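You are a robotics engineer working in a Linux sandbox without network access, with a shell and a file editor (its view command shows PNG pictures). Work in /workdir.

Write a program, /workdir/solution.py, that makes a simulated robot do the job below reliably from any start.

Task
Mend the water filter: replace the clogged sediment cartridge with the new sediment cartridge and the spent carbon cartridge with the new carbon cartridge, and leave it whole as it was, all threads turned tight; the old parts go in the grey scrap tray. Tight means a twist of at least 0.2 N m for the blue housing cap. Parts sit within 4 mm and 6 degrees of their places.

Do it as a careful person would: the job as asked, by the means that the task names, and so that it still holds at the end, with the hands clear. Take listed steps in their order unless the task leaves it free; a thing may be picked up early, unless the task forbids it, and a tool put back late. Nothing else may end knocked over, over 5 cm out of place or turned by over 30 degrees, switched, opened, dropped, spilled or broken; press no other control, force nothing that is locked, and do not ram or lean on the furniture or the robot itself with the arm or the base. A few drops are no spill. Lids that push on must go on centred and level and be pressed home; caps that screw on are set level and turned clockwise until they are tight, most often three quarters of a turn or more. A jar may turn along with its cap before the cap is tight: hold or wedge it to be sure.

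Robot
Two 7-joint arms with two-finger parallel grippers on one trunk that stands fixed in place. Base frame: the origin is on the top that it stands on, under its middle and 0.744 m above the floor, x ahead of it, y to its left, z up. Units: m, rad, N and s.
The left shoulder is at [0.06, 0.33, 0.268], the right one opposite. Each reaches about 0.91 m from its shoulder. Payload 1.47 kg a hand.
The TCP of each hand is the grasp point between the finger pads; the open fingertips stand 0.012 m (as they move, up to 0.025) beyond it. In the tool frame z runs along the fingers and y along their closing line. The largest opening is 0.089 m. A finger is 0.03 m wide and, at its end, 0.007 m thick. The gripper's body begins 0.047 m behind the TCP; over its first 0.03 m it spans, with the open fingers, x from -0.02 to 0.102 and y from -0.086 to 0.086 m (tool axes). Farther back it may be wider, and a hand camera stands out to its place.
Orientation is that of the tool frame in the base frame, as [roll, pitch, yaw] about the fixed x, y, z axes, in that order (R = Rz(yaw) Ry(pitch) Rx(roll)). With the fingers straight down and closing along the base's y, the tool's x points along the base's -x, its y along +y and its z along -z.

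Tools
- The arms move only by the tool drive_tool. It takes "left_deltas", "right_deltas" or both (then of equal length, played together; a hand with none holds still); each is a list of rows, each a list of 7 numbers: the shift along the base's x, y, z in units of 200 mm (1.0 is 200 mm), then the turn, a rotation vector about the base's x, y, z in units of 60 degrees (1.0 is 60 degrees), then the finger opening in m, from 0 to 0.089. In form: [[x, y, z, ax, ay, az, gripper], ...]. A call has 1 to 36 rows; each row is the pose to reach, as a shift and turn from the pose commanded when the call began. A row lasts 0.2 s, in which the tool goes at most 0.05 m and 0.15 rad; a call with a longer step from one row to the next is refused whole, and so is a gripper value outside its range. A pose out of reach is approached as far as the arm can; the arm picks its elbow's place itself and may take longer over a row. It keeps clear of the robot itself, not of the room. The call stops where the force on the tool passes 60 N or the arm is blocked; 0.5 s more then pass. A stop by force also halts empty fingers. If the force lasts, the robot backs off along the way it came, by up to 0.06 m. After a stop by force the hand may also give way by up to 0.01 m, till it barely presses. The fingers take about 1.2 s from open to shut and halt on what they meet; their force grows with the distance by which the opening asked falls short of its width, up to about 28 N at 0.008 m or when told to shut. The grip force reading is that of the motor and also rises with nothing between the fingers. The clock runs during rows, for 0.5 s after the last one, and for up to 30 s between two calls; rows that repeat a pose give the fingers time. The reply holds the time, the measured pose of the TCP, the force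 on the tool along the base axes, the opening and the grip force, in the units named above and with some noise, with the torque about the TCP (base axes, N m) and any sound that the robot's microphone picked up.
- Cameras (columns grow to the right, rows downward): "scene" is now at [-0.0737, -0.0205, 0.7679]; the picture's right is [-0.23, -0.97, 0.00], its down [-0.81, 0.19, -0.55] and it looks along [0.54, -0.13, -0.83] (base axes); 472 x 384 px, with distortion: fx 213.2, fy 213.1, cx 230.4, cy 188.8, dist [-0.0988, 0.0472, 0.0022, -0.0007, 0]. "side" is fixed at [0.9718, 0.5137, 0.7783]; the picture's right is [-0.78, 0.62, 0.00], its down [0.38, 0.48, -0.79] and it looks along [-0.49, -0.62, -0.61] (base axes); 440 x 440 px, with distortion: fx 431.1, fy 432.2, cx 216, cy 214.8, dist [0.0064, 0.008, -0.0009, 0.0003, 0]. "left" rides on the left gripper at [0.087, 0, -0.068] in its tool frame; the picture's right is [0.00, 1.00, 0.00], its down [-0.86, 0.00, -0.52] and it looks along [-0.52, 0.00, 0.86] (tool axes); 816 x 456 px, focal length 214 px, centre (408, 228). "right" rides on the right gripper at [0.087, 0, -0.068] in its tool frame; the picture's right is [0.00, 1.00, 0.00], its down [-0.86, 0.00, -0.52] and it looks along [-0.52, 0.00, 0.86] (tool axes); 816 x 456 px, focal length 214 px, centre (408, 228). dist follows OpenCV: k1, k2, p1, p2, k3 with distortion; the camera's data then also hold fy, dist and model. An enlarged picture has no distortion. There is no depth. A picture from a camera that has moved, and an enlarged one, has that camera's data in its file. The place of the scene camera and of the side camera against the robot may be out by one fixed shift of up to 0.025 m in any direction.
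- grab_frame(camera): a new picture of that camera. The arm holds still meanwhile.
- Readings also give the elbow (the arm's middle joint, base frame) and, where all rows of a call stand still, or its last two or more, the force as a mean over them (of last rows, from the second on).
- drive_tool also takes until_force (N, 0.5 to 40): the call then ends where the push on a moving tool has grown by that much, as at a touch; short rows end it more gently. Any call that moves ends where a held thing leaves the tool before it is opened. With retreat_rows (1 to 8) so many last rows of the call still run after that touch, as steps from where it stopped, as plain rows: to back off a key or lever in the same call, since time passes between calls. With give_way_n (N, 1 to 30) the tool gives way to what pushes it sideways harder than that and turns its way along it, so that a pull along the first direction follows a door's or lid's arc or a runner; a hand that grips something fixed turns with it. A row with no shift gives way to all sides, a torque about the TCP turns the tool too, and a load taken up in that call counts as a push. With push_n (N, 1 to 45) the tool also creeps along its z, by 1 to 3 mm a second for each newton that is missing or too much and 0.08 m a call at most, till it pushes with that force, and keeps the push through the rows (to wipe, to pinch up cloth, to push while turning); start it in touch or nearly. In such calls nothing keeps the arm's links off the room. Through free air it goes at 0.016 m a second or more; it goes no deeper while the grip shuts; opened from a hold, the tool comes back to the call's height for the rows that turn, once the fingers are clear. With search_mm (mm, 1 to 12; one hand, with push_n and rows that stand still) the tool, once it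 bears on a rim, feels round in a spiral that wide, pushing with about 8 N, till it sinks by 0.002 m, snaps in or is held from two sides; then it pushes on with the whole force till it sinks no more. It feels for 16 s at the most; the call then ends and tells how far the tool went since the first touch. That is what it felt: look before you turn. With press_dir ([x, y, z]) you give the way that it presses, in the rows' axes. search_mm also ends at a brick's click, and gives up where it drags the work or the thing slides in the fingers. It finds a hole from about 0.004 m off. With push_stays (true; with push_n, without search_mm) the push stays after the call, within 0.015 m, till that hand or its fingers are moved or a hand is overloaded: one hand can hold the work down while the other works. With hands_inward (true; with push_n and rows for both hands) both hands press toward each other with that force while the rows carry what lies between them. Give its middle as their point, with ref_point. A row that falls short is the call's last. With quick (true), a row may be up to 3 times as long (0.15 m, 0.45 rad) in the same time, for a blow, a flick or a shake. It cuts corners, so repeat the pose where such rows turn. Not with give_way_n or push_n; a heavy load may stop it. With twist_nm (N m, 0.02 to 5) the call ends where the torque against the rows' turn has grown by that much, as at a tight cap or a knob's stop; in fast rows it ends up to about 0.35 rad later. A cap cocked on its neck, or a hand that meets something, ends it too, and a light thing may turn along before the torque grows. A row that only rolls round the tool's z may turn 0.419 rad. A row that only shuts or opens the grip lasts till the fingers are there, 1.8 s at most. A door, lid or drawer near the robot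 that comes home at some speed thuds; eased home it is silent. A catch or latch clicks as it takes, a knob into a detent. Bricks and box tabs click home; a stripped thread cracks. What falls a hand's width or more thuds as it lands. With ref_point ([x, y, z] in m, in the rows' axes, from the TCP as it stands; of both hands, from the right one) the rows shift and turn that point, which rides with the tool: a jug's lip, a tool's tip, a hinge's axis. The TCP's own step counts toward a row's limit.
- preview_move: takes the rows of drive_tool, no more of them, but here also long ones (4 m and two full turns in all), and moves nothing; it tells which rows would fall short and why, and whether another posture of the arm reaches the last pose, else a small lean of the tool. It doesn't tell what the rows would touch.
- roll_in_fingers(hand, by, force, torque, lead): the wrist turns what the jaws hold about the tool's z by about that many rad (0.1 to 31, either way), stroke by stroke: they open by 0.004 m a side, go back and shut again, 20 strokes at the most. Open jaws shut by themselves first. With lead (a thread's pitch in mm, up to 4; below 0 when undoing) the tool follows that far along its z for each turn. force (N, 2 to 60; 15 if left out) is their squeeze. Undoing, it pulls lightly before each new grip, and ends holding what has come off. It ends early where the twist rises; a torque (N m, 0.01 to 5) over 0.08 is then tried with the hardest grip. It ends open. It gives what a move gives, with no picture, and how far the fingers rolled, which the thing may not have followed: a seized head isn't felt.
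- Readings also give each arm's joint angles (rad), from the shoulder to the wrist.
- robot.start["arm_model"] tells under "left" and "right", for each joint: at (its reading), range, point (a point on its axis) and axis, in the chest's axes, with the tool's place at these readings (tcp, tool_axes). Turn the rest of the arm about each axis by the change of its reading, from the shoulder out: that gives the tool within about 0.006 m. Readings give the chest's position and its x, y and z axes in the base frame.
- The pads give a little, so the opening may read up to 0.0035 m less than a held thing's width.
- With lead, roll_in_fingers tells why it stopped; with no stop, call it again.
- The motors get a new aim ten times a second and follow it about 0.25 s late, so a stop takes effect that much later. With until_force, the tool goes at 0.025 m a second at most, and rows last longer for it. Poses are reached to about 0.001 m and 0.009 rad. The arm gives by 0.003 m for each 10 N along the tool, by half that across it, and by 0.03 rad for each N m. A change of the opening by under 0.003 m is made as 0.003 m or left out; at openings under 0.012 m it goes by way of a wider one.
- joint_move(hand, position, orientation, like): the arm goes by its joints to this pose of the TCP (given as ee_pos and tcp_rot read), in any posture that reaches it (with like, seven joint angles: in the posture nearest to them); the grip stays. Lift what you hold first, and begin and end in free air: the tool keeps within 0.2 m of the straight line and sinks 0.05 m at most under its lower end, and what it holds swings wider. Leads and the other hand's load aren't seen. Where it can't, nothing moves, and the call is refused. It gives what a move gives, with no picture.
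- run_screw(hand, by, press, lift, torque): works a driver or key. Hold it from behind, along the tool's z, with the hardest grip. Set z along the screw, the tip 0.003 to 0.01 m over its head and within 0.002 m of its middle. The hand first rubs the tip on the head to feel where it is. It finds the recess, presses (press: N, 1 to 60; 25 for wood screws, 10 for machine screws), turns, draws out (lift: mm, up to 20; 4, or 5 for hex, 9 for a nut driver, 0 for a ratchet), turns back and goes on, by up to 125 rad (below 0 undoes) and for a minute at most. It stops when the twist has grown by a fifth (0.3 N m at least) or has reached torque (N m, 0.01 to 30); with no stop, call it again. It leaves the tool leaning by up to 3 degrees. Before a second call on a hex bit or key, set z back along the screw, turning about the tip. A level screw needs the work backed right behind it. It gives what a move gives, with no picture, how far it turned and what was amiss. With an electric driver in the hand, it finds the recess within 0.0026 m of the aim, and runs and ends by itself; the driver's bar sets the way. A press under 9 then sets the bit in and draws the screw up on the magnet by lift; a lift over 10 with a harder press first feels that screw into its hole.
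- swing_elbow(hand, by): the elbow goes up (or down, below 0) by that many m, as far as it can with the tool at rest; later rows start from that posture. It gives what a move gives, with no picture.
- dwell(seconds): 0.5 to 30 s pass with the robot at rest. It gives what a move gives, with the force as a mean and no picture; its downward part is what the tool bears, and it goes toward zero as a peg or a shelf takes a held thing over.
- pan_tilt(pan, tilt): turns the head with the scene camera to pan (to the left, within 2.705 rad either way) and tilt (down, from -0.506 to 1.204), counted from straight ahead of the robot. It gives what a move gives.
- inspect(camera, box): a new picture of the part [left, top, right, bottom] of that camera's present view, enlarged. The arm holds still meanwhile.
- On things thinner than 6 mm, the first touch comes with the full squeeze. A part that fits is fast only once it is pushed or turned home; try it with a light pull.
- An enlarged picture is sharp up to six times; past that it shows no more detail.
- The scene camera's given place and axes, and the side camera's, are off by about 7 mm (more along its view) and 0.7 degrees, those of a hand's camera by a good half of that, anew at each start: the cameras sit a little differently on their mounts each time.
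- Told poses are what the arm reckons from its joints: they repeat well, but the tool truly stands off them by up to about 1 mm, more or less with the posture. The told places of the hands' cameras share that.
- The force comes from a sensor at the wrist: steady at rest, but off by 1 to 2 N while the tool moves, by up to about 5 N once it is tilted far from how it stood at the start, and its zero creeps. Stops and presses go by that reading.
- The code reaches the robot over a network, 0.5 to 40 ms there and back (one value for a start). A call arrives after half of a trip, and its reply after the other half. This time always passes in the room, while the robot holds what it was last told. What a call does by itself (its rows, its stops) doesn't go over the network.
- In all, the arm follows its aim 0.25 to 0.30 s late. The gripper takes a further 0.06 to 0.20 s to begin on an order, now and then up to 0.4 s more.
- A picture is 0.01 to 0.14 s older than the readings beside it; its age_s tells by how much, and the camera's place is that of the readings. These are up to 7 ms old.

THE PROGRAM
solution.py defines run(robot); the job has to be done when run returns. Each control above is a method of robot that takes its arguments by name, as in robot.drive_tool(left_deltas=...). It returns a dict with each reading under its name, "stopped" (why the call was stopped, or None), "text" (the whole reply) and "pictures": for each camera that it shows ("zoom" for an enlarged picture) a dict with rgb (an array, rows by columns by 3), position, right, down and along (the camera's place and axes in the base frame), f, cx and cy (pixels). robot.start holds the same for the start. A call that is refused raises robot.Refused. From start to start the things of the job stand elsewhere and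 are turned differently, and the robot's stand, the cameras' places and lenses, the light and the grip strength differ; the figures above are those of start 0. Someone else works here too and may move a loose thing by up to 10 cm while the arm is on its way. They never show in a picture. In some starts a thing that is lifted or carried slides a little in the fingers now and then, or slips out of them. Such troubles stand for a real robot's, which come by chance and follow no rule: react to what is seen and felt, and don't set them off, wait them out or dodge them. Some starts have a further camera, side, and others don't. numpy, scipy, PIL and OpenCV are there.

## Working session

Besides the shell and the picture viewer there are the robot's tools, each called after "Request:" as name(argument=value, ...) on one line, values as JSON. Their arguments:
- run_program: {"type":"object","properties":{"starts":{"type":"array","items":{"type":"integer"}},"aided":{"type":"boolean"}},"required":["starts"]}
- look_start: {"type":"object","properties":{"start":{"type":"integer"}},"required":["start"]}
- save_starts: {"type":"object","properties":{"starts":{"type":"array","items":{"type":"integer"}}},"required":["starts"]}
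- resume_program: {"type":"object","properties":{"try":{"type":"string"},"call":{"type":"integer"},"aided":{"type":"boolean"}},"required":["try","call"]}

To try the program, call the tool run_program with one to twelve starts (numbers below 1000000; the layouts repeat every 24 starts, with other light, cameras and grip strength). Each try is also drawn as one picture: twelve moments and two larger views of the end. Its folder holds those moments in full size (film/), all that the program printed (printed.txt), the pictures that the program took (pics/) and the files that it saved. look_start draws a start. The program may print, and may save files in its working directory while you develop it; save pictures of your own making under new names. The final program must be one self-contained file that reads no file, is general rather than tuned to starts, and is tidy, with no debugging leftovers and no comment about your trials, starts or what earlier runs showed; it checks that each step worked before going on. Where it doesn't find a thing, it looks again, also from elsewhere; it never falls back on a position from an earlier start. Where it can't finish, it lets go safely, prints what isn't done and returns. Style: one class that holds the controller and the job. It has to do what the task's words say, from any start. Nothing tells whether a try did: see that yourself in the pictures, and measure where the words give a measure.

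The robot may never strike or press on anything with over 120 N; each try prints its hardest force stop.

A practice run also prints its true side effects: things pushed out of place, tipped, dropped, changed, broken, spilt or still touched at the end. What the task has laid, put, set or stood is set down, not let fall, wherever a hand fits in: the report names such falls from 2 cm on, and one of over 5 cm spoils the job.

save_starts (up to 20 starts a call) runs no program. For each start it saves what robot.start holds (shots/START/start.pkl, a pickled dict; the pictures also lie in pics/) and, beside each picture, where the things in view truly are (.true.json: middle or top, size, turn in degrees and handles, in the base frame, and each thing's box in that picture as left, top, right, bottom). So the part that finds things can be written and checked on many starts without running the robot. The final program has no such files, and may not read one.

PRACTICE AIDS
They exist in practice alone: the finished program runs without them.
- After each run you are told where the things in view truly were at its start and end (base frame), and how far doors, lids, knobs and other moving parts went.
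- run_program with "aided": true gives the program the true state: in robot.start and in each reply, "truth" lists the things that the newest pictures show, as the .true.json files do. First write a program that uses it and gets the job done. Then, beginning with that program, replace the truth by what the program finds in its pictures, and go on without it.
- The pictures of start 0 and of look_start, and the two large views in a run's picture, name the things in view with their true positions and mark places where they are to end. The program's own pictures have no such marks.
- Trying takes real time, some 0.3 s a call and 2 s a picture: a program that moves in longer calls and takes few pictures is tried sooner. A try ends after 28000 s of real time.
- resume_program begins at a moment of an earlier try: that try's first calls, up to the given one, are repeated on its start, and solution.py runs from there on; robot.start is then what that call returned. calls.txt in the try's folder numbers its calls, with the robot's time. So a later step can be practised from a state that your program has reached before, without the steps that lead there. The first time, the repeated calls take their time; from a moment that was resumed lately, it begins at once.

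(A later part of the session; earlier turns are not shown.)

```bash
cd /workdir && cat src/60_handle.py src/50_look.py
```

```text
    # ------------------------------------------------------------------ choosing how to carry a part

    def hold_of(self, part, lean, bite, end=1):
        """The part's pose in the tool, gripped bite metres deep at one end with the tool leaning."""
        half, radius = self.size(part)
        width = 2 * (KNOB_RADIUS * self.scale if part.kind == "cap" and bite < KNOB_HEIGHT else radius)
        outward = -np.array([np.sin(lean), 0.0, np.cos(lean)])
        inset = bite - 0.009 * np.cos(lean) - 0.015 * abs(np.sin(lean))
        centre = (fingertip(width) - 0.009) * UP - (half - inset) * outward
        return SimpleNamespace(part=part, width=width, centre=centre, axis=end * outward)

    def holds(self, part):
        """The ways to hold the part as it rests: (cost, hold, its axis in the room)."""
        if part.kind == "cap" and part.axis[2] > 0.9:
            choices = [(0.0, 0.0, KNOB_BITE * self.scale, 1)]
        elif part.kind == "cap":
            end = -1 if part.axis[2] < -0.5 else 1
            choices = [(0.0, lean, 0.052 if end > 0 else 0.04, end) for lean in (-1.0, -0.8, -0.5, 0.5, 0.8, 1.0)]
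        elif part.axis[2] > 0.99:
            bite = (SEAT_HEIGHT + LENGTH - RIM_HEIGHT) * self.scale - 0.004
            choices = [(2 * abs(lean), lean, bite, 1) for lean in (0.0, -0.2, 0.2, -0.4, 0.4, -0.55, 0.55)]
        else:
            choices = [(30 * (0.06 - bite), lean, bite, 1) for lean in (0.0, -0.5, 0.5, -0.8, 0.8, -1.05, 1.05)
                       for bite in (0.058, 0.036, 0.026)]
        axes = [part.axis, -part.axis] if part.kind != "cap" and abs(part.axis[2]) < 0.3 else [part.axis]
        return [(cost, self.hold_of(part, *style), axis) for cost, *style in choices for axis in axes]

    @staticmethod
    def tool_poses(hold, centre, axis, count=24):
        """The tool poses all round an axis that put the held part at a place."""
        in_tool = np.column_stack([unit(np.cross([0, 1, 0], hold.axis)), [0, 1, 0], hold.axis])
        tools = frame_about(axis) @ turn(np.arange(count)[:, None] * UP * 2 * np.pi / count) @ in_tool.T
        return centre - tools @ hold.centre, tools

    def rated_poses(self, hand, hold, centre, axis, rise):
        """The usable tool poses for gripping or leaving a part at a place: (cost, pose, opening)."""
        positions, tools = self.tool_poses(hold, centre, axis, 24 if abs(axis[2]) > 0.9 else 48)
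        strain = np.maximum(*(self.strain(hand, positions + up * UP, tools) for up in (0, rise)))
        positions, tools, strain = (a[np.isfinite(strain)] for a in (positions, tools, strain))
        if not len(strain):
            return []
        strain += self.crowding(hand, positions, tools, hold.width, hold.part) / 2
        rated = []
        for play, penalty in ((0.024, 0.0), (0.012, 0.7)):
            opening = min(hold.width + play, WIDEST)
            cost = strain + penalty + self.crowding(hand, positions, tools, opening, hold.part) / 2
            rated += [(c, pose, opening) for c, pose in zip(cost, zip(positions, tools)) if np.isfinite(c)]
        return sorted(rated, key=lambda option: option[0])

    def rise_for(self, part, slot):
        """How far a part has to be lifted to come clear of its housing, or of the table and the tray."""
        if slot is None:
            return 0.05
        return 0.02 + self.scale * (0.04 if part.kind == "cap" else RIM_HEIGHT - SEAT_HEIGHT)

    def placings(self, hand, hold, goals):
        """The best ways to leave the held part at one of the goals: (cost, pose, opening, goal)."""
        options = []
        for goal in sorted(goals, key=lambda goal: goal.cost):
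            if len(options) > 3 and goal.cost > min(option[0] for option in options):
                break
            rated = self.rated_poses(hand, hold, goal.centre, goal.axis, self.rise_for(hold.part, goal.slot))
            options += [(cost + goal.cost, pose, opening, goal) for cost, pose, opening in rated[:9:4]]
        return sorted(options, key=lambda option: option[0])

    def way_through(self, poses, holds):
        """Whether the working hand can go from where it is through the poses, with these loads."""
        corners = []
        for start, goal, hold in zip([self.measured(), *poses], poses, holds):
            near = np.linalg.norm((goal[0] - start[0])[:2]) < 0.03 and np.allclose(goal[1], start[1], atol=0.05)
            leg = [to_polar(self.hand, pose) for pose in (start, goal)] if near else self.route(self.hand, start, goal, hold)
            if leg is None:
                return False
            corners += leg
        return self.in_reach(self.hand, corners)

    def plan(self, part, goals):
        """Chooses the hand and the grasp for taking a part to one of the goals, or returns None."""
        options = []
        for hand, (cost, hold, axis) in itertools.product(SHOULDER, self.holds(part)):
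            grasps = self.rated_poses(hand, hold, part.centre, axis, self.rise_for(part, part.slot))[:9:4]
            places = self.placings(hand, hold, goals)[:3:2] if grasps else []
            options += [(cost + grasp[0] + place[0] + 0.5 * (hand != self.hand), hand, hold, grasp, place)
                        for grasp in grasps for place in places]
        options.sort(key=lambda option: option[0])
        for _, hand, hold, (_, grasp, opening), (_, place, _, goal) in options[:6] + options[6:60:4]:
            self.use(hand)
            lifted = grasp[0] + self.rise_for(part, part.slot) * UP, grasp[1]
            risen = place[0] + self.rise_for(part, goal.slot) * UP, place[1]
            if self.way_through([self.stand_off(grasp), grasp, lifted, risen, place], [None] * 3 + [hold] * 2):
                return SimpleNamespace(hold=hold, grasp=grasp, opening=opening)
        return None

    # ------------------------------------------------------------------ carrying a part

    @staticmethod
    def stand_off(pose, distance=0.065):
        """The pose from which the open fingers slide down over a part."""
        position, tool = pose
        return position + distance * unit(UP - tool[2, 1] * tool[:, 1]), tool

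    def nearest_pose(self, hold, centre, axis, tool):
        """Of the tool poses that put a held part at a place, the one turned most like the given axes."""
        if hold.part.kind != "cap" and axis @ tool @ hold.axis < 0:
            axis = -axis
        positions, tools = self.tool_poses(hold, centre, axis, 360)
        best = np.argmax(np.sum(tools * tool, axis=(1, 2)))
        return positions[best], tools[best]

    def close_on(self, hold, pose):
        """Goes from the stand-off down to the grasp and shuts the fingers on the part."""
        self.move(*self.stand_off(pose, np.linalg.norm(pose[0] - self.measured()[0])))
        if self.move(*pose, step=0.005, until_force=5) and np.linalg.norm(self.measured()[0] - pose[0]) > 0.008:
            raise RuntimeError(f"the fingers met something on the way to the {hold.part.name}")
        self.shut(hold)

    def shut(self, hold):
        self.grip(0.0)
        if abs(self.sensed("width") - hold.width) > 0.006:
            raise RuntimeError(f"the fingers missed the {hold.part.name}")

    def pick(self, plan, views):
        """Takes the part, after a last look at it from just above."""
        hold, part = plan.hold, plan.hold.part
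        self.opening[self.hand] = WIDEST
        self.travel(self.stand_off(plan.grasp))
        views = views + [self.snapshot()]
        before = part.centre
        if part.slot is None:
            seen = self.polish(views, part) > 0.6 * RECOGNISED
        else:
            seen = self.refit_filter(views)
        if not seen or np.linalg.norm(part.centre - before) > 0.012:
            raise RuntimeError(f"the {part.name} is not where it was")
        self.opening[self.hand] = plan.opening
        self.close_on(hold, self.nearest_pose(hold, part.centre, part.axis, plan.grasp[1]))
        self.lift(hold)

    def lift(self, hold):
        """Lifts the gripped part clear, away from anything that it leans on."""
        part = hold.part
        hold.seen = self.slide_of(self.snapshot(), hold, np.zeros(3))
        self.held = hold
        rise = self.rise_for(part, part.slot) * (UP - 0.6 * part.axis[2] * part.axis * [1, 1, 0])
        position, tool = self.measured()
        slot, part.slot = part.slot, None
        if self.move(position + 0.015 * unit(rise), step=0.005, until_force=9):
            part.slot, self.held = slot, None
            self.move(position)
            raise RuntimeError(f"the {part.name} is stuck")
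        self.move(position + rise, tool, step=0.015)
        foot = tool[2] @ hold.centre
        self.check_hold()
        if foot - tool[2] @ hold.centre > 0.005:
            self.shift((foot - tool[2] @ hold.centre) * UP)

    def slide_of(self, view, hold, expected):
        """How far the held part seems to be from its hold: along the tool's x and z, and tilted."""
        position, tool = self.measured()

        def poses(slides):
            axes = turn(slides[:, 2:] * [0, 1, 0]) @ hold.axis
            pivot = fingertip(hold.width) * UP / 2
            centres = pivot + turn(slides[:, 2:] * [0, 1, 0]) @ (hold.centre - pivot) + slides[:, [0, 2, 1]] * [1, 0, 1]
            return position + centres @ tool.T, axes @ tool.T

        def model(slide):
            return [(hold.part.kind, *(a[0] for a in poses(slide[None])))]

        slides = expected + lattice(np.arange(-0.016, 0.017, 0.004), np.arange(-0.015, 0.026, 0.004),
                                    np.arange(-0.8, 0.81, 0.06)).reshape(-1, 3)
        best = slides[np.argmax(self.match([view], hold.part.kind, *poses(slides), 0.005))]
        fits = [self.fit([view], model, guess, np.array([0.003, 0.003, 0.04]), (0.004, 0.002, 0.001))
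                for guess in (expected, best)]
        return fits[1][0] if fits[1][1] > fits[0][1] + 0.1 else fits[0][0]

    def check_hold(self):
        """Looks whether the load has slid in the fingers, and corrects the hold. Returns the picture."""
        hold, view = self.held, self.snapshot()
        slide = self.slide_of(view, hold, hold.seen) - hold.seen
        if np.linalg.norm(slide * [1, 1, self.size(hold.part)[0]]) > 0.0022:
            pivot, swing = fingertip(hold.width) * UP / 2, turn(slide[2] * np.array([0, 1, 0]))
            hold.centre = pivot + swing @ (hold.centre - pivot) + [slide[0], 0, slide[1]]
            hold.axis = swing @ hold.axis
        return self.without_load(view)

    def carry_to(self, goals_for):
        """Carries the load to above the best of its goals. Returns the tool pose there and the opening."""
        hold = self.held
        for _ in range(4):
            for _, pose, opening, goal in self.placings(self.hand, hold, goals_for(hold.part))[:8]:
                risen = pose[0] + self.rise_for(hold.part, goal.slot) * UP, pose[1]
                if self.way_through([risen, pose], [hold] * 2):
                    break
            else:
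                break
            self.travel(risen)
            if self.goal_stands(goal, self.check_hold()):
                exact = self.nearest_pose(hold, goal.centre, goal.axis, pose[1])
                if np.linalg.norm(rotvec(exact[1] @ pose[1].T)) < 0.15:
                    return exact, opening
        raise RuntimeError(f"the {hold.part.name} cannot be taken to its place")

    def goal_stands(self, goal, view):
        """Whether the housing or the tray under the load is still where the goal took it to be."""
        if goal.slot is not None:
            before, part = self.filter, self.held.part
            if self.refit_filter([view]) and np.linalg.norm(self.seat(part, goal.slot) - goal.centre) < 0.004:
                self.set_filter(before)
                return True
            pose = self.measured()
            self.look_at_filter(goal.slot)
            if np.linalg.norm(self.seat(part, goal.slot) - goal.centre) > 0.002:
                return False
            self.travel(pose)
        elif goal.tray:
            self.tray = self.find_tray([view], self.tray.centre) or self.tray
            return np.linalg.norm(self.tray.centre - goal.tray.centre) < 0.02
        return True

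    def lower(self, pose, depth=0.012):
        """Lowers the load until it bears, at most depth below the pose. Returns its height over the pose."""
        position, tool = pose
        self.move(np.append(position[:2], self.measured()[0][2]), tool, step=0.01)
        for height, step in ((0.012, 0.005), (-depth, 0.0012)):
            if self.measured()[0][2] > position[2] + height and self.move(
                    position + height * UP, tool, step=step, until_force=3.5):
                break
        return self.measured()[0][2] - position[2]

    def let_go(self, opening):
        """Opens the fingers and draws them clear of the part."""
        position, tool = self.measured()
        if self.held:
            self.held.part.centre, self.held.part.axis = position + tool @ self.held.centre, tool @ self.held.axis
        self.held = None
        self.grip(opening)
        self.move(*self.stand_off((position, tool)), step=0.015)

    def set_down(self, goals_for):
        """Stands the load on the table or in the tray, and sees where it has stayed."""
        part = self.held.part
        pose, opening = self.carry_to(goals_for)
        if not -0.018 < self.lower(pose, 0.02) < 0.022:
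            raise RuntimeError(f"the {part.name} did not come to rest where it should")
        self.let_go(opening)
        if not self.in_sight(part):
            self.locate(part)

    def in_sight(self, part):
        """Whether the hand's camera shows the part where it is taken to be."""
        around = part.centre + lattice(*[(-0.004, 0, 0.004)] * 3).reshape(-1, 3)
        return self.score_of(self.match([self.snapshot()], part.kind, around, part.axis, 0.006).max()) > 0.7 * RECOGNISED

    def score_of(self, score):
        return score

    def set_in(self, slot, rise=0.0):
        """Lowers the load into or onto a housing, to rise above its seat. Returns the opening to leave it with."""
        pose, opening = self.carry_to(lambda part: self.slot_goals(part, slot))
        pose = pose[0] + rise * UP, pose[1]
        height = self.lower(pose)
        if height > 0.006:
            self.pause(push_n=4, search_mm=6, press_dir=[0, 0, -1])
            height = self.lower((np.append(self.measured()[0][:2], pose[0][2]), pose[1]))
        if abs(height) > 0.006:
            raise RuntimeError(f"the {self.held.part.name} does not go home")
        return opening

    # ------------------------------------------------------------------ going to look

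    def scan(self, swing=0.0):
        """Pictures of the whole table from both hands; swing turns the cameras to other viewpoints."""
        views = []
        for hand, poses in ((self.hand, SURVEY[::-1]), (OTHER[self.hand], SURVEY)):
            self.use(hand)
            self.opening[hand] = WIDEST
            for polar in poses:
                self.sweep((*polar[:5], swing))
                views.append(self.snapshot())
        return views

    def survey(self):
        """Finds the filter, the tray, the leaflet and the new cartridges."""
        views = [self.view_of(hand, self.robot.start["pictures"][hand]) for hand in SHOULDER]
        self.hand = max(SHOULDER, key=lambda hand: self.measured(hand)[0][1] * SHOULDER[hand][1])
        self.use(OTHER[self.hand])
        for swing in (0.0, 1.2, -1.2):
            views = views[-2:] + self.scan(swing)
            if self.calibrate(views):
                self.orient_filter(views)
                self.tray = self.find_tray(views)
            if self.tray:
                break
        else:
            raise RuntimeError("the filter and the tray were not found")
        self.leaflet, self.plain = self.find_leaflet(views), self.find_plain(views)
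        for part in self.new[::-1]:
            _, part.centre, part.axis = self.search(views, part)[0]

    def look(self, target, offsets):
        """Pictures of a point from above, with the camera about so far to its sides."""
        away = {hand: np.linalg.norm((target - shoulder)[:2]) for hand, shoulder in SHOULDER.items()}
        if not self.held:
            self.use(self.hand if away[self.hand] < 0.66 else min(away, key=away.get))
            self.opening[self.hand] = WIDEST
        views = []
        for offset in sorted(offsets, key=lambda offset: -offset @ (self.measured()[0] - target)):
            self.travel(self.viewpoint(target, (target + offset) * [1, 1, 0] + (0.27 + 0.5 * target[2]) * UP))
            views.append(self.without_load(self.snapshot()))
        return views

    def viewpoint(self, target, eye):
        """A tool pose that is clear, has the camera near the eye point, and shows the target."""
        x, y, _ = eye - SHOULDER[self.hand]
        choices = lattice([0, 0.04, 0.08, 0.13, 0.2, -0.06, -0.12], [0, 0.05, 0.1, 0.16], [0, -0.4],
                          np.linspace(-2.2, 2.2, 9)).reshape(-1, 4)
        polar = np.zeros((len(choices), 6))
        polar[:, 0], polar[:, 4:] = np.arctan2(y, x), choices[:, 2:]
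        tools = from_polar(self.hand, polar)[1]
        eyes = eye - choices[:, :1] * heading(np.arctan2(y, x)) + choices[:, 1:2] * UP
        positions = eyes - tools @ HAND_CAMERA
        sight = np.einsum("ni,nij->nj", unit(target - eyes), tools)
        ray = target + np.linspace(0.25, 0.9, 8)[:, None, None] * (eyes - target)
        gaps = np.min(self.gaps(self.hand, positions, tools, WIDEST, self.held), axis=0)
        cost = (np.linalg.norm(eyes - eye, axis=1) / 0.06 + self.strain(self.hand, positions, tools)
                + 20 * np.maximum(np.abs(sight[:, 0] + (0.1 if self.held else 0.3)) - 0.2, 0) + sight[:, 1] ** 2
                + 2 * (self.clearance(ray).min(axis=0) < 0.005) + (np.maximum(0.045 - gaps, 0) / 0.01) ** 2
                + 50 * np.maximum(0.2 - np.linalg.norm((positions - SHOULDER[self.hand])[:, :2], axis=1), 0))
        return positions[np.argmin(cost)], tools[np.argmin(cost)]

    def without_load(self, view):
        if not self.held:
            return view
        position, tool = self.measured()
        return self.hiding(view, position + self.part_points(self.held.part, self.held.centre, self.held.axis) @ tool.T)

    def look_at_filter(self, slot):
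        """Measures the filter's place anew from two sides. Returns the pictures."""
        for _ in range(3):
            across = 0.07 * heading(self.filter[2] + np.pi / 2)
            target = self.on_filter(0.5 + slot / 2, CAP_MIDDLE)
            views = self.look(target, [across, -across])
            if self.refit_filter(views) and np.linalg.norm(self.on_filter(0.5 + slot / 2, CAP_MIDDLE) - target) < 0.03:
                return views
        raise RuntimeError("the filter was not found again")

    def look_at_part(self, part):
        """Measures a loose part's pose, following it if it was moved. Returns the pictures, or None."""
        for _ in range(3):
            if abs(part.axis[2]) > 0.9:
                side = 0.08 * unit(np.cross(UP, part.centre - SHOULDER[self.hand]))
                offsets = [side, -side]
            else:
                along = 0.17 * unit(part.axis * [1, 1, 0])
                side = 0.5 * np.cross(UP, along)
                offsets = [along, -along, max(side, -side, key=lambda side: self.clearance(part.centre + side, part))]
            views = self.look(part.centre, offsets)
            score, centre, axis = self.search(views, part, part.centre)[0]
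            if score > RECOGNISED:
                same = np.linalg.norm(centre - part.centre) < 0.04 and abs(axis @ part.axis) > 0.8
                part.centre, part.axis = centre, axis
                if same:
                    self.polish(views, part)
                    return views
        return None

    def locate(self, part):
        """Finds a loose part where it last was, or else anywhere on the table. Returns close pictures."""
        part.slot = None
        views = self.look_at_part(part)
        for swing in (0.0, 1.2):
            if views:
                break
            guesses = self.search(self.scan(swing), part)
            while guesses and not views and guesses[0][0] > 0.6 * RECOGNISED:
                _, part.centre, part.axis = first = guesses[0]
                guesses = [guess for guess in guesses[:6] if np.linalg.norm(guess[1] - first[1]) > 0.1]
                views = self.look_at_part(part)
        if not views:
            raise RuntimeError(f"the {part.name} is nowhere to be seen")
        for slot in self.vacant_slots(part):
            if np.linalg.norm((part.centre - self.seat(part, slot)) / [0.007, 0.007, 0.018]) < 1 and part.axis[2] > 0.98:
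                part.slot = slot
        return views
```

```bash
cd /workdir && cat src/30_vision.py src/40_find.py
```

```text
    # ------------------------------------------------------------------ pictures

    def snapshot(self):
        return self.view_of(self.hand, self.robot.grab_frame(camera=self.hand)["pictures"][self.hand])

    def view_of(self, hand, picture):
        """A hand camera's picture with its geometry and the maps that shapes are matched on."""
        tcp, tool = self.measured(hand)
        view = SimpleNamespace(
            hand=hand, tool=tool, eye=np.array(picture["position"], float), f=float(picture["f"]),
            axes=np.column_stack([picture[k] for k in ("right", "down", "along")]),
            middle=np.array([picture["cx"], picture["cy"]], np.float32),
            rgb=cv2.GaussianBlur(np.asarray(picture["rgb"], np.float32), (0, 0), 0.7))
        view.free = np.ones(view.rgb.shape[:2], np.uint8)
        for box in hand_boxes(self.reading[hand + "_width"])[:9]:
            grown = [(low - 0.004, high + 0.004) for low, high in box]
            view = self.hiding(view, tcp + np.array(list(itertools.product(*grown))) @ tool.T)
        view.colours = self.colour_maps(view)
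        view.grain = {}
        return view

    def hiding(self, view, points):
        """The same view without the pixels that the points enclose."""
        hull = cv2.convexHull(np.clip(self.project(view, points)[0], -9999, 9999).astype(np.int32))
        return SimpleNamespace(**{**vars(view), "free": cv2.fillConvexPoly(view.free.copy(), hull, 0)})

    def colour_maps(self, view):
        """For each colour cue, how well each pixel fits it, from 0 to 1."""
        red, green, blue = cv2.split(view.rgb)
        light = (red + green + blue) / 3
        bright = np.percentile(light[::4, ::4], 85)
        level = light / bright
        spread = (view.rgb.max(axis=2) - view.rgb.min(axis=2)) / (light + 20)
        size = int(view.f / 10) | 1
        around = cv2.dilate(cv2.blur(light, (3, 3)), np.ones((size, size), np.uint8))

        def ramp(value, zero, one):
            return np.clip((value - zero) / (one - zero), 0, 1)

        maps = {"blue": ramp((blue - np.maximum(red, green)) / (blue + 15), 0.15, 0.4),
                "green": ramp((green - np.maximum(red, blue)) / (green + 15), 0.08, 0.22),
                "black": ramp(level, 0.45, 0.25),
                "white": ramp(level, 0.25, 0.5) * ramp(spread, 0.6, 0.35),
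                "brown": ramp((red - green) / (red + 15), 0.15, 0.3) * ramp(level, 0.9, 0.65),
                "grey": ramp(level, 0.85, 0.6) * ramp(spread, 0.5, 0.25),
                "hollow": ramp(light / (around + 5), 0.8, 0.5)}
        return np.stack([maps[cue] for cue in CUES[2:]])

    def grain_map(self, view, blur):
        """The direction of the edges near each pixel, as a doubled angle scaled by their clarity."""
        if blur not in view.grain:
            image = np.log(cv2.GaussianBlur(view.rgb, (0, 0), 0.5 * blur) + 20)
            image += 1.5 * (image - image.mean(axis=2, keepdims=True))
            gx, gy = (cv2.Sobel(image, cv2.CV_32F, *order) * (1 + 0.5 * blur) / 8 for order in ((1, 0), (0, 1)))
            xx, yy, xy = (cv2.GaussianBlur(a.sum(axis=2), (0, 0), blur) for a in (gx * gx, gy * gy, gx * gy))
            view.grain[blur] = np.stack([yy - xx, -2 * xy]) / (xx + yy + 0.003)
        return view.grain[blur]

    def camera(self, view):
        """A view's eye point and axes, corrected for how its camera sits on the hand."""
        mount = self.mount[view.hand]
        return view.eye + view.tool @ mount[:3], turn(view.tool @ mount[3:]) @ view.axes

    def project(self, view, points):
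        """The points' pixels, and which of them lie in the picture and clear of the hand."""
        eye, axes = (a.astype(points.dtype) for a in self.camera(view))
        local = ((points - eye).reshape(-1, 3) @ axes).reshape(points.shape)
        pixels = local[..., :2] * (view.f / np.maximum(local[..., 2:], 0.003)) + view.middle
        rows, columns = self.cells(view, pixels)
        inside = (np.abs(pixels[..., 0] - columns) < 1) & (np.abs(pixels[..., 1] - rows) < 1)
        return pixels, inside & (local[..., 2] > 0.02) & (view.free[rows, columns] > 0)

    @staticmethod
    def cells(view, pixels):
        height, width = view.free.shape
        return (np.clip(pixels[..., 1] + 0.5, 0, height - 1).astype(np.int32),
                np.clip(pixels[..., 0] + 0.5, 0, width - 1).astype(np.int32))

    # ------------------------------------------------------------------ matching shapes

    def outline(self, view, kind, centres, axes):
        """A shape's sample points at many poses: their pixels, outward normals and visibility."""
        height, radius, place, far, face, cue = self.shapes[kind]
        height, radius = height * self.scale, radius * self.scale
        to_eye = self.camera(view)[0].astype(centres.dtype) - centres
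        above = np.sum(to_eye * axes, axis=1, keepdims=True)
        aside = to_eye - above * axes
        away = np.linalg.norm(aside, axis=1, keepdims=True) + 1e-6
        front = aside / away
        limb = np.arccos(np.minimum(radius / away, 1))
        angle = far * np.pi + place * (limb + far * (np.pi - 2 * limb))
        cos, sin = np.cos(angle)[..., None], np.sin(angle)[..., None]
        front, across, axes = front[:, None], np.cross(axes, front)[:, None], axes[:, None]
        outward = cos * front + sin * across
        tangent = np.where((cue == 1)[:, None], axes, cos * across - sin * front)
        points = centres[:, None] + height[:, None] * axes + radius[:, None] * outward
        pixels, seen = self.project(view, points)
        seen &= np.where(face == 0, away > radius, face * (above - height) > 0.2 * away)
        eye, frame = (a.astype(centres.dtype) for a in self.camera(view))
        normal = np.cross(points - eye, tangent)
        normal *= np.sign(np.sum(normal * outward, axis=2, keepdims=True))
        return pixels, unit((normal.reshape(-1, 3) @ frame[:, :2]).reshape(pixels.shape)), seen

    def match(self, views, kind, centres, axes, slack):
        """How well a shape fits the views at each pose (about 0 to 1), to within slack metres."""
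        cue = self.shapes[kind][5].astype(int)
        edge, cues = cue < 2, np.unique(cue)
        member = (cue[:, None] == cues).astype(np.float32)
        weights = np.full((len(centres), len(cues)), 4.0)
        totals = 0.2 * weights
        centres, axes = centres.astype(np.float32), np.broadcast_to(axes, centres.shape).astype(np.float32)
        for view in views:
            shown = np.flatnonzero(self.project(view, centres)[1] | (len(centres) < 3000))
            if not len(shown):
                continue
            distance = np.maximum(np.linalg.norm(centres - view.eye, axis=1), 0.1)
            blur = 0.5 * slack * view.f / np.percentile(distance[shown], 25)
            grain = self.grain_map(view, float(1.5 ** max(0, round(np.log(blur) / np.log(1.5)))))
            for some in np.array_split(shown, 1 + len(shown) // 2000):
                pixels, normals, seen = self.outline(view, kind, centres[some], axes[some])
                rows, columns = self.cells(view, pixels)
                if kind != "cap":
                    seen &= view.colours[0, rows, columns] < 0.9
                nx, ny = normals[:, edge, 0], normals[:, edge, 1]
                cos, sin = grain[:, rows[:, edge], columns[:, edge]]
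                fits = np.empty(seen.shape, np.float32)
                fits[:, edge] = cos * (ny * ny - nx * nx) - sin * 2 * nx * ny
                fits[:, ~edge] = view.colours[cue[~edge] - 2, rows[:, ~edge], columns[:, ~edge]]
                totals[some] += (fits * seen) @ member / distance[some, None] ** 2
                weights[some] += seen @ member / distance[some, None] ** 2
        floor, power = np.array([CUE_WEIGHTS.get(CUES[i], (0.0, 1.0)) for i in cues]).T
        return np.prod((floor + (1 - floor) * np.maximum(totals / weights, 0)) ** power, axis=1)

    def blue_area(self, view, parts):
        """The pixels that the caps among the parts cover; no edge shows within them."""
        area = np.zeros(view.free.shape, np.uint8)
        radius = self.shapes["cap"][1]
        for kind, centre, axis in parts:
            if kind == "cap":
                sunk = centre - axis * KNOB_HEIGHT * self.scale
                pixels = self.outline(view, kind, np.array([centre, sunk]), np.array([axis, axis]))[0]
                for corners in (pixels[0, radius > 0.03], pixels[:, radius < 0.03].reshape(-1, 2)):
                    cv2.fillConvexPoly(area, cv2.convexHull(np.clip(corners + 0.5, -9999, 9999).astype(np.int32)), 1)
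        return area

    def edges(self, view, part, span, covered):
        """The strongest edge within span metres of each outline point: pixels, normals, weights."""
        kind, centre, axis = part
        pixels, normals, seen = (a[0] for a in self.outline(view, kind, centre[None], axis[None]))
        seen &= (self.shapes[kind][5] < 2) & (covered[self.cells(view, pixels + 2 * normals)] == 0)
        reach = max(2.0, span * view.f / np.linalg.norm(centre - view.eye))
        steps = np.arange(-np.ceil(reach) - 1, np.ceil(reach) + 1.1, 0.5)
        lines = pixels[:, None] + steps[:, None] * normals[:, None]
        sideways = (normals[:, ::-1] * [1, -1])[:, None]
        profile = np.mean([cv2.remap(view.rgb, (lines + k * sideways).astype(np.float32), None, cv2.INTER_LINEAR,
                                     borderMode=cv2.BORDER_REPLICATE) for k in (-1, 0, 1)], axis=0)
        slope = profile[:, 2:] - profile[:, :-2]
        strength = np.linalg.norm(slope, axis=2)
        if kind == "cap":
            blue = (profile[..., 2] - profile[..., :2].max(axis=2)) / (profile[..., 2] + 15)
            strength *= blue[:, :-2] - blue[:, 2:] > 0.025
        steps = steps[1:-1]
        best = np.argmax((strength * np.exp(-(steps / reach) ** 2))[:, 1:-1], axis=1) + 1
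        before, peak, after = (strength[np.arange(len(best)), best + k] for k in (-1, 0, 1))
        offset = steps[best] + np.clip(0.25 * (after - before) / np.maximum(2 * peak - before - after, 0.01), -1, 1)
        return pixels + offset[:, None] * normals, normals, seen * (peak + 0.01) / (peak + 8)

    def fit(self, views, model, guess, sigma, spans):
        """Least squares fit of outlines to edges. model(values) lists (kind, centre, axis).

        Returns the values and the mean weight of the outline points that lie on an edge.
        """
        def misses(offsets):
            parts = model(guess + offsets * sigma)
            return np.concatenate([
                np.sum((self.outline(view, kind, centre[None], axis[None])[0][0] - pixels) * normals, axis=1)
                for (view, (kind, centre, axis)), (pixels, normals, _) in zip(itertools.product(views, parts), found)])

        offsets = np.zeros(len(guess))
        for span in spans:
            parts, found = model(guess + offsets * sigma), []
            for view in views:
                covered = self.blue_area(view, parts)
                found += [self.edges(view, part, span, covered) for part in parts]
            weights = np.concatenate([f[2] for f in found])
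            soft = max(0.7, 300 * span)

            def residuals(offsets):
                miss = misses(offsets)
                return np.concatenate([weights * miss / (1 + (miss / soft) ** 2) ** 0.4, 0.5 * offsets])

            offsets = least_squares(residuals, offsets, method="lm", max_nfev=5 * (len(guess) + 1)).x
        return guess + offsets * sigma, weights @ (np.abs(misses(offsets)) < 1.0) / (np.count_nonzero(weights) + 5)

    # ------------------------------------------------------------------ finding things in pictures

    def map_points(self, height):
        cells = lattice(*map(np.arange, MAP_SHAPE))
        return np.dstack([MAP_CORNER + cells * MAP_CELL, np.full(MAP_SHAPE, self.table + height)])

    def from_above(self, views, feature, height):
        """A map of a feature of the pictures at a height over the table: the views' median, or NaN."""
        points, layers = self.map_points(height).astype(np.float32), []
        for view in views:
            pixels, seen = self.project(view, points)
            seen &= np.linalg.norm((points - view.eye)[..., :2], axis=2) < 0.65
            layers.append(np.where(seen, cv2.remap(feature(view.rgb), pixels, None, cv2.INTER_LINEAR), np.nan))
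        with warnings.catch_warnings():
            warnings.simplefilter("ignore", RuntimeWarning)
            return np.nanmedian(layers, axis=0).astype(np.float32)

    def find_row(self, views, caps, xs, ys, yaws):
        """The filter's pose, out of those given, at which these caps fit best; and their score."""
        step = xs[1] - xs[0]
        centres = lattice(xs, ys, [self.table + CAP_MIDDLE * self.scale]).reshape(-1, 3)
        score = self.match(views, "cap", centres, UP, 0.012).reshape(len(xs), len(ys)).astype(np.float32)
        best = (None, -1.0)
        for yaw in yaws:
            shifts = [(1 - cap.slot) * heading(yaw) * SPACING * self.scale / step for cap in caps]
            each = [cv2.warpAffine(score, np.float32([[1, 0, y], [0, 1, x]]), score.shape[::-1]) for x, y, _ in shifts]
            joint = (np.mean(each, axis=0) + np.min(each, axis=0)) / 2
            if joint.max() > best[1]:
                best = np.append(centres[np.argmax(joint), :2], yaw), joint.max()
        return best

    def calibrate(self, views):
        """Finds the filter, and from its caps the scale, the table's height and the cameras' mounts."""
        pose, score = self.find_row(views, self.caps, np.arange(0.1, 0.95, 0.008), np.arange(-0.6, 0.6, 0.008),
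                                    np.arange(0, np.pi, 0.05))

        def model(values):
            self.filter, self.table, self.scale = values[:3], values[3], float(values[4])
            self.mount = {"left": values[7:13], "right": values[13:]}
            return [("cap", self.on_filter(slot, CAP_MIDDLE + rise), UP) for slot, rise in enumerate([*values[5:7], 0])]

        sigma = np.array([0.02, 0.02, 0.1, 0.01, 0.05, 0.003, 0.003] + ([0.004] * 3 + [0.008] * 3) * 2)
        guess = np.concatenate([pose, [self.table, self.scale], np.zeros(14)])
        values, quality = self.fit(views, model, guess, sigma, (0.016, 0.012, 0.008, 0.004, 0.003))
        model(values if quality > 0.45 else guess)
        return score > 0.05 and quality > 0.45

    def orient_filter(self, views):
        """Tells the sediment end, with its blue inlet and brown cartridge, from the yellow resin end."""
        evidence = []
        for _ in range(2):
            self.set_filter(self.filter + [0, 0, np.pi])
            inlet, yellow = [0.0], [0.0]
            for view in views:
                wall = self.on_filter(0, 0.055)
                wall += RADIUS * unit((view.eye - wall) * [1, 1, 0])
                pixels, seen = self.project(view, np.array([self.on_filter(*INLET), wall]))
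                rows, columns = self.cells(view, pixels)
                seen &= self.blue_area(view, [("cap", cap.centre, UP) for cap in self.caps])[rows, columns] == 0
                _, green, blue = view.rgb[rows[1], columns[1]]
                inlet += [view.colours[0, rows[0], columns[0]]] * int(seen[0])
                yellow += [(2 * green - blue) / 100] * int(seen[1])
            evidence.append(np.mean(inlet) - np.median(yellow))
        if evidence[0] > evidence[1]:
            self.set_filter(self.filter + [0, 0, np.pi])
        return evidence

    def find_tray(self, views, near=None):
        """The tray is a dark rectangle with the bright table all around it."""
        light = self.from_above(views, lambda rgb: rgb.max(axis=2) / np.float32(np.percentile(rgb, 90)), 0.03)
        bright = np.nan_to_num(np.clip(light, 0.3, 0.75), nan=0.5)
        offsets = lattice(*[np.arange(-48, 49) * MAP_CELL] * 2)
        best, points = (0.15, None, None), self.map_points(TRAY_HALF_SIZES[2])
        for yaw in np.arange(0, np.pi, 0.08):
            beyond = np.max(np.abs(offsets @ turn(yaw * UP)[:2, :2]) - TRAY_HALF_SIZES[:2], axis=2)
            ring, rim = (beyond > 0.008) & (beyond < 0.03), (beyond < -0.008) & (beyond > -0.06)
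            contrast = cv2.filter2D(bright, -1, ring / ring.sum() - rim / rim.sum())
            if near is not None:
                contrast *= np.linalg.norm(points - near, axis=2) < 0.15
            if contrast.max() > best[0]:
                best = contrast.max(), points.reshape(-1, 3)[np.argmax(contrast)], yaw
        return None if best[1] is None else solid(best[1], turn(best[2] * UP), TRAY_HALF_SIZES, wall=0.012)

    def find_leaflet(self, views):
        """Each map cell's distance from the leaflet: the one large area of fine print on pale ground."""
        def print_share(rgb):
            paper = cv2.morphologyEx(rgb, cv2.MORPH_CLOSE, np.ones((7, 7), np.uint8))
            light, ground = rgb.mean(axis=2), paper.mean(axis=2)
            pale = (np.ptp(paper, axis=2) < 0.45 * ground) & (ground > 0.35 * np.percentile(light, 85))
            return cv2.GaussianBlur((pale & (light < 0.85 * ground)).astype(np.float32), (0, 0), 6)

        points = self.map_points(0.02)
        allowed = (self.clearance(points) > 0.035) & (points[..., 0] > 0.1) & (np.abs(points[..., 1]) < 0.45)
        for shoulder in SHOULDER.values():
            allowed &= np.linalg.norm((points - shoulder)[..., :2], axis=2) > 0.14
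        printed = (np.nan_to_num(self.from_above(views, print_share, 0.01)) > 0.04) & allowed
        dense = cv2.GaussianBlur(printed.astype(np.float32), (0, 0), 7) > 0.5
        count, labels, stats, _ = cv2.connectedComponentsWithStats(dense.astype(np.uint8))
        areas = stats[1:, cv2.CC_STAT_AREA] * MAP_CELL ** 2
        if count < 2 or areas.max() < 0.012:
            return None
        core = np.isin(labels, 1 + np.flatnonzero(areas > max(0.01, 0.3 * areas.max()))).astype(np.uint8)
        hull = cv2.convexHull(cv2.findNonZero(printed * cv2.dilate(core, np.ones((7, 7), np.uint8))))
        area = cv2.fillConvexPoly(np.zeros(MAP_SHAPE, np.uint8), hull, 1)
        return cell_distances(area == 0) - cell_distances(area == 1)

    def find_plain(self, views):
        """Each map cell's distance from the nearest edge on the table, such as that of the board."""
        def contrast(rgb):
            return cv2.morphologyEx(np.log(cv2.blur(rgb, (3, 3)) + 20), cv2.MORPH_GRADIENT, np.ones((5, 5))).max(axis=2)

        edges = np.nan_to_num(self.from_above(views, contrast, 0.005), nan=1.0)
        return cell_distances(cv2.blur(edges, (3, 3)) < 0.25)

    def search(self, views, part, near=None, radius=0.15):
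        """Likely poses of a loose part, near a point or anywhere: (score, centre, axis), best first."""
        if near is None:
            places = lattice(np.arange(-0.02, 0.95, 0.012), np.arange(-0.62, 0.62, 0.012), [0.0])
        else:
            places = near * [1, 1, 0] + lattice(*[np.arange(-radius, radius + 0.001, 0.01)] * 2, [0.0])
        places = places.reshape(-1, 3)
        ways = np.vstack([UP, heading(np.arange(10) * np.pi / 10)])
        ways = np.vstack([ways, -ways]) if part.kind == "cap" else ways
        leaning = [unit(UP + slope * heading(np.arange(16) * np.pi / 8)) for slope in (0.35, 0.9, 2.2)]
        ways = np.vstack([ways, *leaning])
        axes = np.repeat(ways, len(places), axis=0)
        centres = np.tile(places, (len(ways), 1))
        centres[:, 2] = self.table + 0.005 + self.underside(part, axes)
        rests = (axes[:, 2] % 1 == 0) | (np.abs(self.clearance(centres + 0.04 * axes, part) - 0.02) < 0.025)
        centres, axes = centres[rests], axes[rests]

        def score_at(centres, axes, slack):
            room = np.clip(self.clearance(centres, part) / 0.01 + 1, 0.3, 1)
            return room * self.match(views, part.kind, centres, axes, slack)

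        score, seeds = score_at(centres, axes, 0.014), []
        for _ in range(16 if near is None else 8):
            seeds.append(np.argmax(score))
            alike = np.linalg.norm(centres - centres[seeds[-1]], axis=1) < (0.04 if near is None else 0.02)
            score[alike & (np.abs(axes[:, 2] - axes[seeds[-1], 2]) < 0.3)] = -1
        seats = [self.seat(part, slot) for slot in self.vacant_slots(part)]
        floors = np.repeat([self.table] * len(seeds) + [seat[2] - self.size(part)[0] for seat in seats], 150)
        centres, axes = np.array([*centres[seeds], *seats]), np.array([*axes[seeds]] + [UP] * len(seats))
        for spread in (0.015, 0.012, 0.009, 0.006, 0.004, 0.003, 0.002, 0.001):
            noise = self.random.normal(0, spread, (2, len(centres), 150, 3))
            noise[:, :, 0] = 0
            centres = (centres[:, None] + noise[0]).reshape(-1, 3)
            axes = unit(axes[:, None] + 17 * noise[1]).reshape(-1, 3)
            lowest = floors + self.underside(part, axes)
            centres[:, 2] = np.clip(centres[:, 2], lowest - 0.002, lowest + 0.036)
            score = score_at(centres, axes, min(0.003 + spread, 0.014)).reshape(-1, 150)
            best = score.argmax(axis=1) + np.arange(len(score)) * 150
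            centres, axes = centres[best], axes[best]
        return sorted(zip(score.max(axis=1), centres, axes), key=lambda found: -found[0])

    def polish(self, views, part):
        """Fits a loose part's pose to close views, and returns how well it then matches the last one."""
        frame = frame_about(part.axis)

        def model(values):
            return [(part.kind, values[:3], unit(frame @ np.append(values[3:], 1)))]

        sigma = np.array([0.004, 0.004, 0.004, 0.06, 0.06])
        values, _ = self.fit(views, model, np.append(part.centre, [0, 0]), sigma, (0.005, 0.003, 0.002))
        if model(values)[0][2][2] ** 2 > np.cos(0.16 if part.kind == "cap" else 0.1) ** 2:
            frame, sigma[3:] = frame_about(UP * np.sign(part.axis[2])), 1e-5
            values, _ = self.fit(views, model, np.append(values[:3], [0, 0]), sigma, (0.003, 0.002))
        _, part.centre, part.axis = model(values)[0]
        if part.kind != "cap" and part.axis[2] < 0:
            part.axis = -part.axis
        return self.match(views[-1:], part.kind, part.centre[None], part.axis, 0.004)[0]

    def refit_filter(self, views):
        """Updates the filter's pose from the caps that are on it. Tells whether they were seen."""
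        caps = [cap for cap in self.caps if cap.slot is not None]
        near = np.arange(-0.24, 0.24, 0.008)
        x, y, yaw = before = self.filter
        found, _ = self.find_row(views, caps, x + near, y + near, yaw + np.arange(-0.7, 0.71, 0.05))

        def model(values):
            self.filter = values[:3]
            return [("cap", self.on_filter(cap.slot, CAP_MIDDLE + values[3 + cap.slot]), UP) for cap in caps]

        sigma, fits = np.array([0.01, 0.01, 0.1, 0.002, 0.002, 0.001]), []
        for guess, spans in ((before, (0.006, 0.003, 0.002)), (found, (0.012, 0.006, 0.003, 0.002))):
            fits.append(self.fit(views, model, np.append(guess, np.zeros(3)), sigma, spans))
        values, quality = max(fits, key=lambda result: result[1])
        self.filter = before
        if quality > 0.4:
            self.set_filter(values[:3], values[3:])
        return quality > 0.4
```

```bash
cd /workdir && cat dev.py mk.sh lg.sh ed.py h.py; ls runs | tail -20
```

```text
# ---- dev hooks
import time as _time, pickle as _pickle, traceback as _tb
np.set_printoptions(linewidth=200, suppress=True, precision=4)
def _fmt(x):
    if isinstance(x, SimpleNamespace):
        d = vars(x)
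        if 'name' in d: return f"<{x.name} {None if x.centre is None else np.round(x.centre,4)} {np.round(x.axis,2)}>"
        if 'rgb' in d: return 'V'
        if 'width' in d: return f"hold({np.round(x.centre,4)},{np.round(x.axis,3)})"
        if 'grasp' in d: return f"plan({_fmt(x.hold)} open {x.opening:.3f} {_fmt(x.grasp)})"
        if 'cost' in d: return f"goal{np.round(x.centre,3)}"
        if 'half' in d: return f"solid{np.round(x.centre,3)}"
        return 'NS'
    if isinstance(x, (list, tuple)):
        return '[' + ','.join(_fmt(y) for y in x[:3]) + (f'..{len(x)}' if len(x) > 3 else '') + ']'
    if isinstance(x, np.ndarray): return str(np.round(x, 4)) if x.size < 7 else ('z' + str(np.round(x[:, 2], 2)) if x.shape == (3, 3) else 'A')
    if isinstance(x, (float, np.floating)): return '%.4f' % x
    if callable(x): return getattr(x, '__name__', 'f')
    return str(x)
class _Rob:
    def __init__(s, r): s.r = r; s.start = r.start; s.Refused = r.Refused; s.n = 0; s.V = []; s.job = None; s.T = {}
    def __getattr__(s, name):
        def f(**kw):
            assert s.n < 900 and s.job.reading['time_s'] < 2200
            rep = getattr(s.r, name)(**kw); s.n += 1; h = s.job.hand; pad = ' ' * s.job._d
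            if name == 'preview_move':
                if 'every row is in reach' not in rep: print(pad + f'#{s.n} preview', rep['text'][:260].replace('\n', ' '))
            elif 'time_s' in rep:
                o = {k: v for k, v in kw.items() if 'deltas' not in k}
                extra = [l for l in rep['text'].split('\n') if not l.startswith(('left', 'right', 'time_s', 'chest', 'head pan', 'stopped in'))]
                print(pad + f"#{s.n} . {h[0]} t{rep['time_s']} p{rep[h+'_ee_pos']} psi{to_polar(h,(np.array(rep[h+'_ee_pos']),Rotation.from_euler('xyz',rep[h+'_tcp_rot']).as_matrix()))[5]:.3f} F{rep[h+'_ft_force']} T{rep[h+'_wrist_torque']} w{rep[h+'_width']} g{rep[h+'_grasp_force']} ez{rep[h+'_elbow'][2]:.2f}", o or '', 'STOP ' + rep['stopped'][:110] if rep['stopped'] else '', extra[1:] or '')
            elif name == 'grab_frame':
                p = rep['pictures'][h]; d = {k: v for k, v in p.items() if k != 'rgb'}; d['png'] = cv2.imencode('.jpg', p['rgb'], [1, 96])[1]
                j = s.job
                st = {k: getattr(j, k) for k in ('mount', 'scale', 'table', 'filter', 'tray', 'parts', 'held', 'hand')}
                s.V.append(dict(n=s.n, tag='x', hand=h, pic=d, state={k: v for k, v in j.reading.items() if k not in ('pictures', 'text', 'truth')}, truth=rep.get('truth'), job=_pickle.dumps(st)))
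                o = []
                for t in rep.get('truth') or []:
                    if 'centre' in t:
                        key = (t['name'], tuple(t['centre']), t['tilt'])
                        if not any(k[0] == key[0] and np.abs(np.subtract(k[1], key[1])).max() < 0.0015 and abs(k[2] - key[2]) < 2 for k in s.T):
                            s.T[key] = 1; o.append(f"{t['name'][:12]}{t['centre']}y{t['yaw']:.0f}t{t['tilt']}")
                print(pad + f'#{s.n} pic', 'TRUE ' + ' '.join(o) if o else '')
            return rep
        return f
def _wrap(name):
    g = getattr(FilterRepair, name)
    def f(self, *a, **k):
        big = name in _BIG
        if big: print(' ' * self._d + f'> {name}', *map(_fmt, a))
        self._d += 1; t = _time.process_time()
        try: r = g(self, *a, **k)
        except RuntimeError as e:
            if not hasattr(e, 'told'): print(' ' * self._d + f'!! {name}: {e}'); e.told = 1
            raise
        finally: self._d -= 1
        if not big: print(' ' * self._d + f'= {name}', *[_fmt(x) for x in a if not isinstance(x, list)], '->', _fmt(r), f'{self.filter}' if 'filter' in name else '', f's{self.scale:.3f} z{self.table:.4f}' if name == 'calibrate' else '', '(%.1fs)' % (_time.process_time() - t))
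        return r
    f.__name__ = name
    setattr(FilterRepair, name, f)
_BIG = 'survey locate take restand unscrew screw open_housing scrap_old insert_new close_housing pick set_down recover nudge prepare inspect tighten'.split()
for _n in _BIG + 'calibrate orient_filter find_tray search polish refit_filter plan slide_of lower comes_away carry_to in_slot score_of'.split():
    if hasattr(FilterRepair, _n): _wrap(_n)
def run(robot):
    import sys
    out = sys.stdout; sys.stdout = open('log.txt', 'w')
    r = _Rob(robot); j = r.job = FilterRepair(r); j._d = 0; t = _time.time()
    try: (_exp if '_exp' in globals() else FilterRepair.work)(j)
    except Exception: print('EXC', _tb.format_exc()[-900:])
    _pickle.dump((r.V, dict(leaflet=j.leaflet, plain=j.plain)), open('data.pkl', 'wb'))
    sys.stdout.close(); sys.stdout = out
    print(''.join(l[:110].rstrip() + ' | ' for l in open('log.txt') if l.startswith(('Trouble', 'FAILED', 'DONE', 'EXC', 'Not ', 'The ')))[-700:], 'sim', j.reading['time_s'], 'wall %.0f' % (_time.time() - t))
#!/bin/bash
cd /workdir; cat src/*.py > final.py; if [ "$1" = final ]; then cp final.py solution.py; else cat final.py dev.py $1 > solution.py; fi; python3 -c "import ast;ast.parse(open('solution.py').read())"; wc -l final.py
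#!/bin/bash
# lg.sh START : high level log of latest run of that start
d=$(ls -d /workdir/runs/*_start$1 | tail -1); grep -v "^ *#[0-9]* \. " $d/log.txt | grep -v 'pic $' | sed -E 's/ +/ /2g; s/ cartridge//g; s/ housing.s//g; s/([^0-9])0\./\1./g' | cut -c1-${2:-200}
def sub(f,*pairs):
    f='/workdir/src/'+[x for x in __import__('os').listdir('/workdir/src') if x.startswith(f)][0]
    s=open(f).read()
    for a,b in zip(pairs[::2],pairs[1::2]):
        assert s.count(a)==1,(s.count(a),a)
        s=s.replace(a,b)
    open(f,'w').write(s)
def meth(f,name,new):
    import re
    f='/workdir/src/'+[x for x in __import__('os').listdir('/workdir/src') if x.startswith(f)][0]
    s=open(f).read(); a=s.index('    def '+name+'(')
    m=re.search(r'\n\n(    def |    @|    # ---|\ndef |\Z)',s[a:]); b=a+m.start()+2
    open(f,'w').write(s[:a]+(new.strip('\n')+'\n\n' if new else '')+s[b:])
import time,sys,glob,os
from ds import *
np.set_printoptions(linewidth=200,suppress=True)
open('/tmp/sol.py','w').write(''.join(open(f).read() for f in sorted(glob.glob('src/*.py'))))
sys.path.insert(0,'/tmp')
from sol import *
ST=pickle.load(open('shots/0/start.pkl','rb'))
def mk(): return FilterRepair(SimpleNamespace(start=ST))
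def views(m,V,tag,hand=None):
    o=[]
    for v in V:
        if v['tag']==tag and hand in(None,v['hand']):
            m.reading=v['state']; o.append(m.view_of(v['hand'],v['pic']))
    return o
def draw(m,v,parts,z=1):
    im=np.clip(v.rgb*(0.6+0.4*v.free[...,None]),0,255).astype(np.uint8); im=cv2.resize(im,None,fx=z,fy=z,interpolation=cv2.INTER_CUBIC)
    for k,c,a in parts:
        p,n,s=m.outline(v,k,c[None],a[None])
        for q,ok,cue in zip(p[0],s[0],m.shapes[k][5]):
            if ok and cue<2: cv2.circle(im,(int(round((q[0]+.5)*z-.5)),int(round((q[1]+.5)*z-.5))),1,(255,0,0),-1)
    return im
009_start1
009_start10
009_start11
009_start12
009_start14
009_start19
009_start2
009_start23
009_start3
009_start63
009_start7
010_start20
011_start20
012_start20
013_start0
013_start1
013_start19
013_start2
013_start5
013_start8
```

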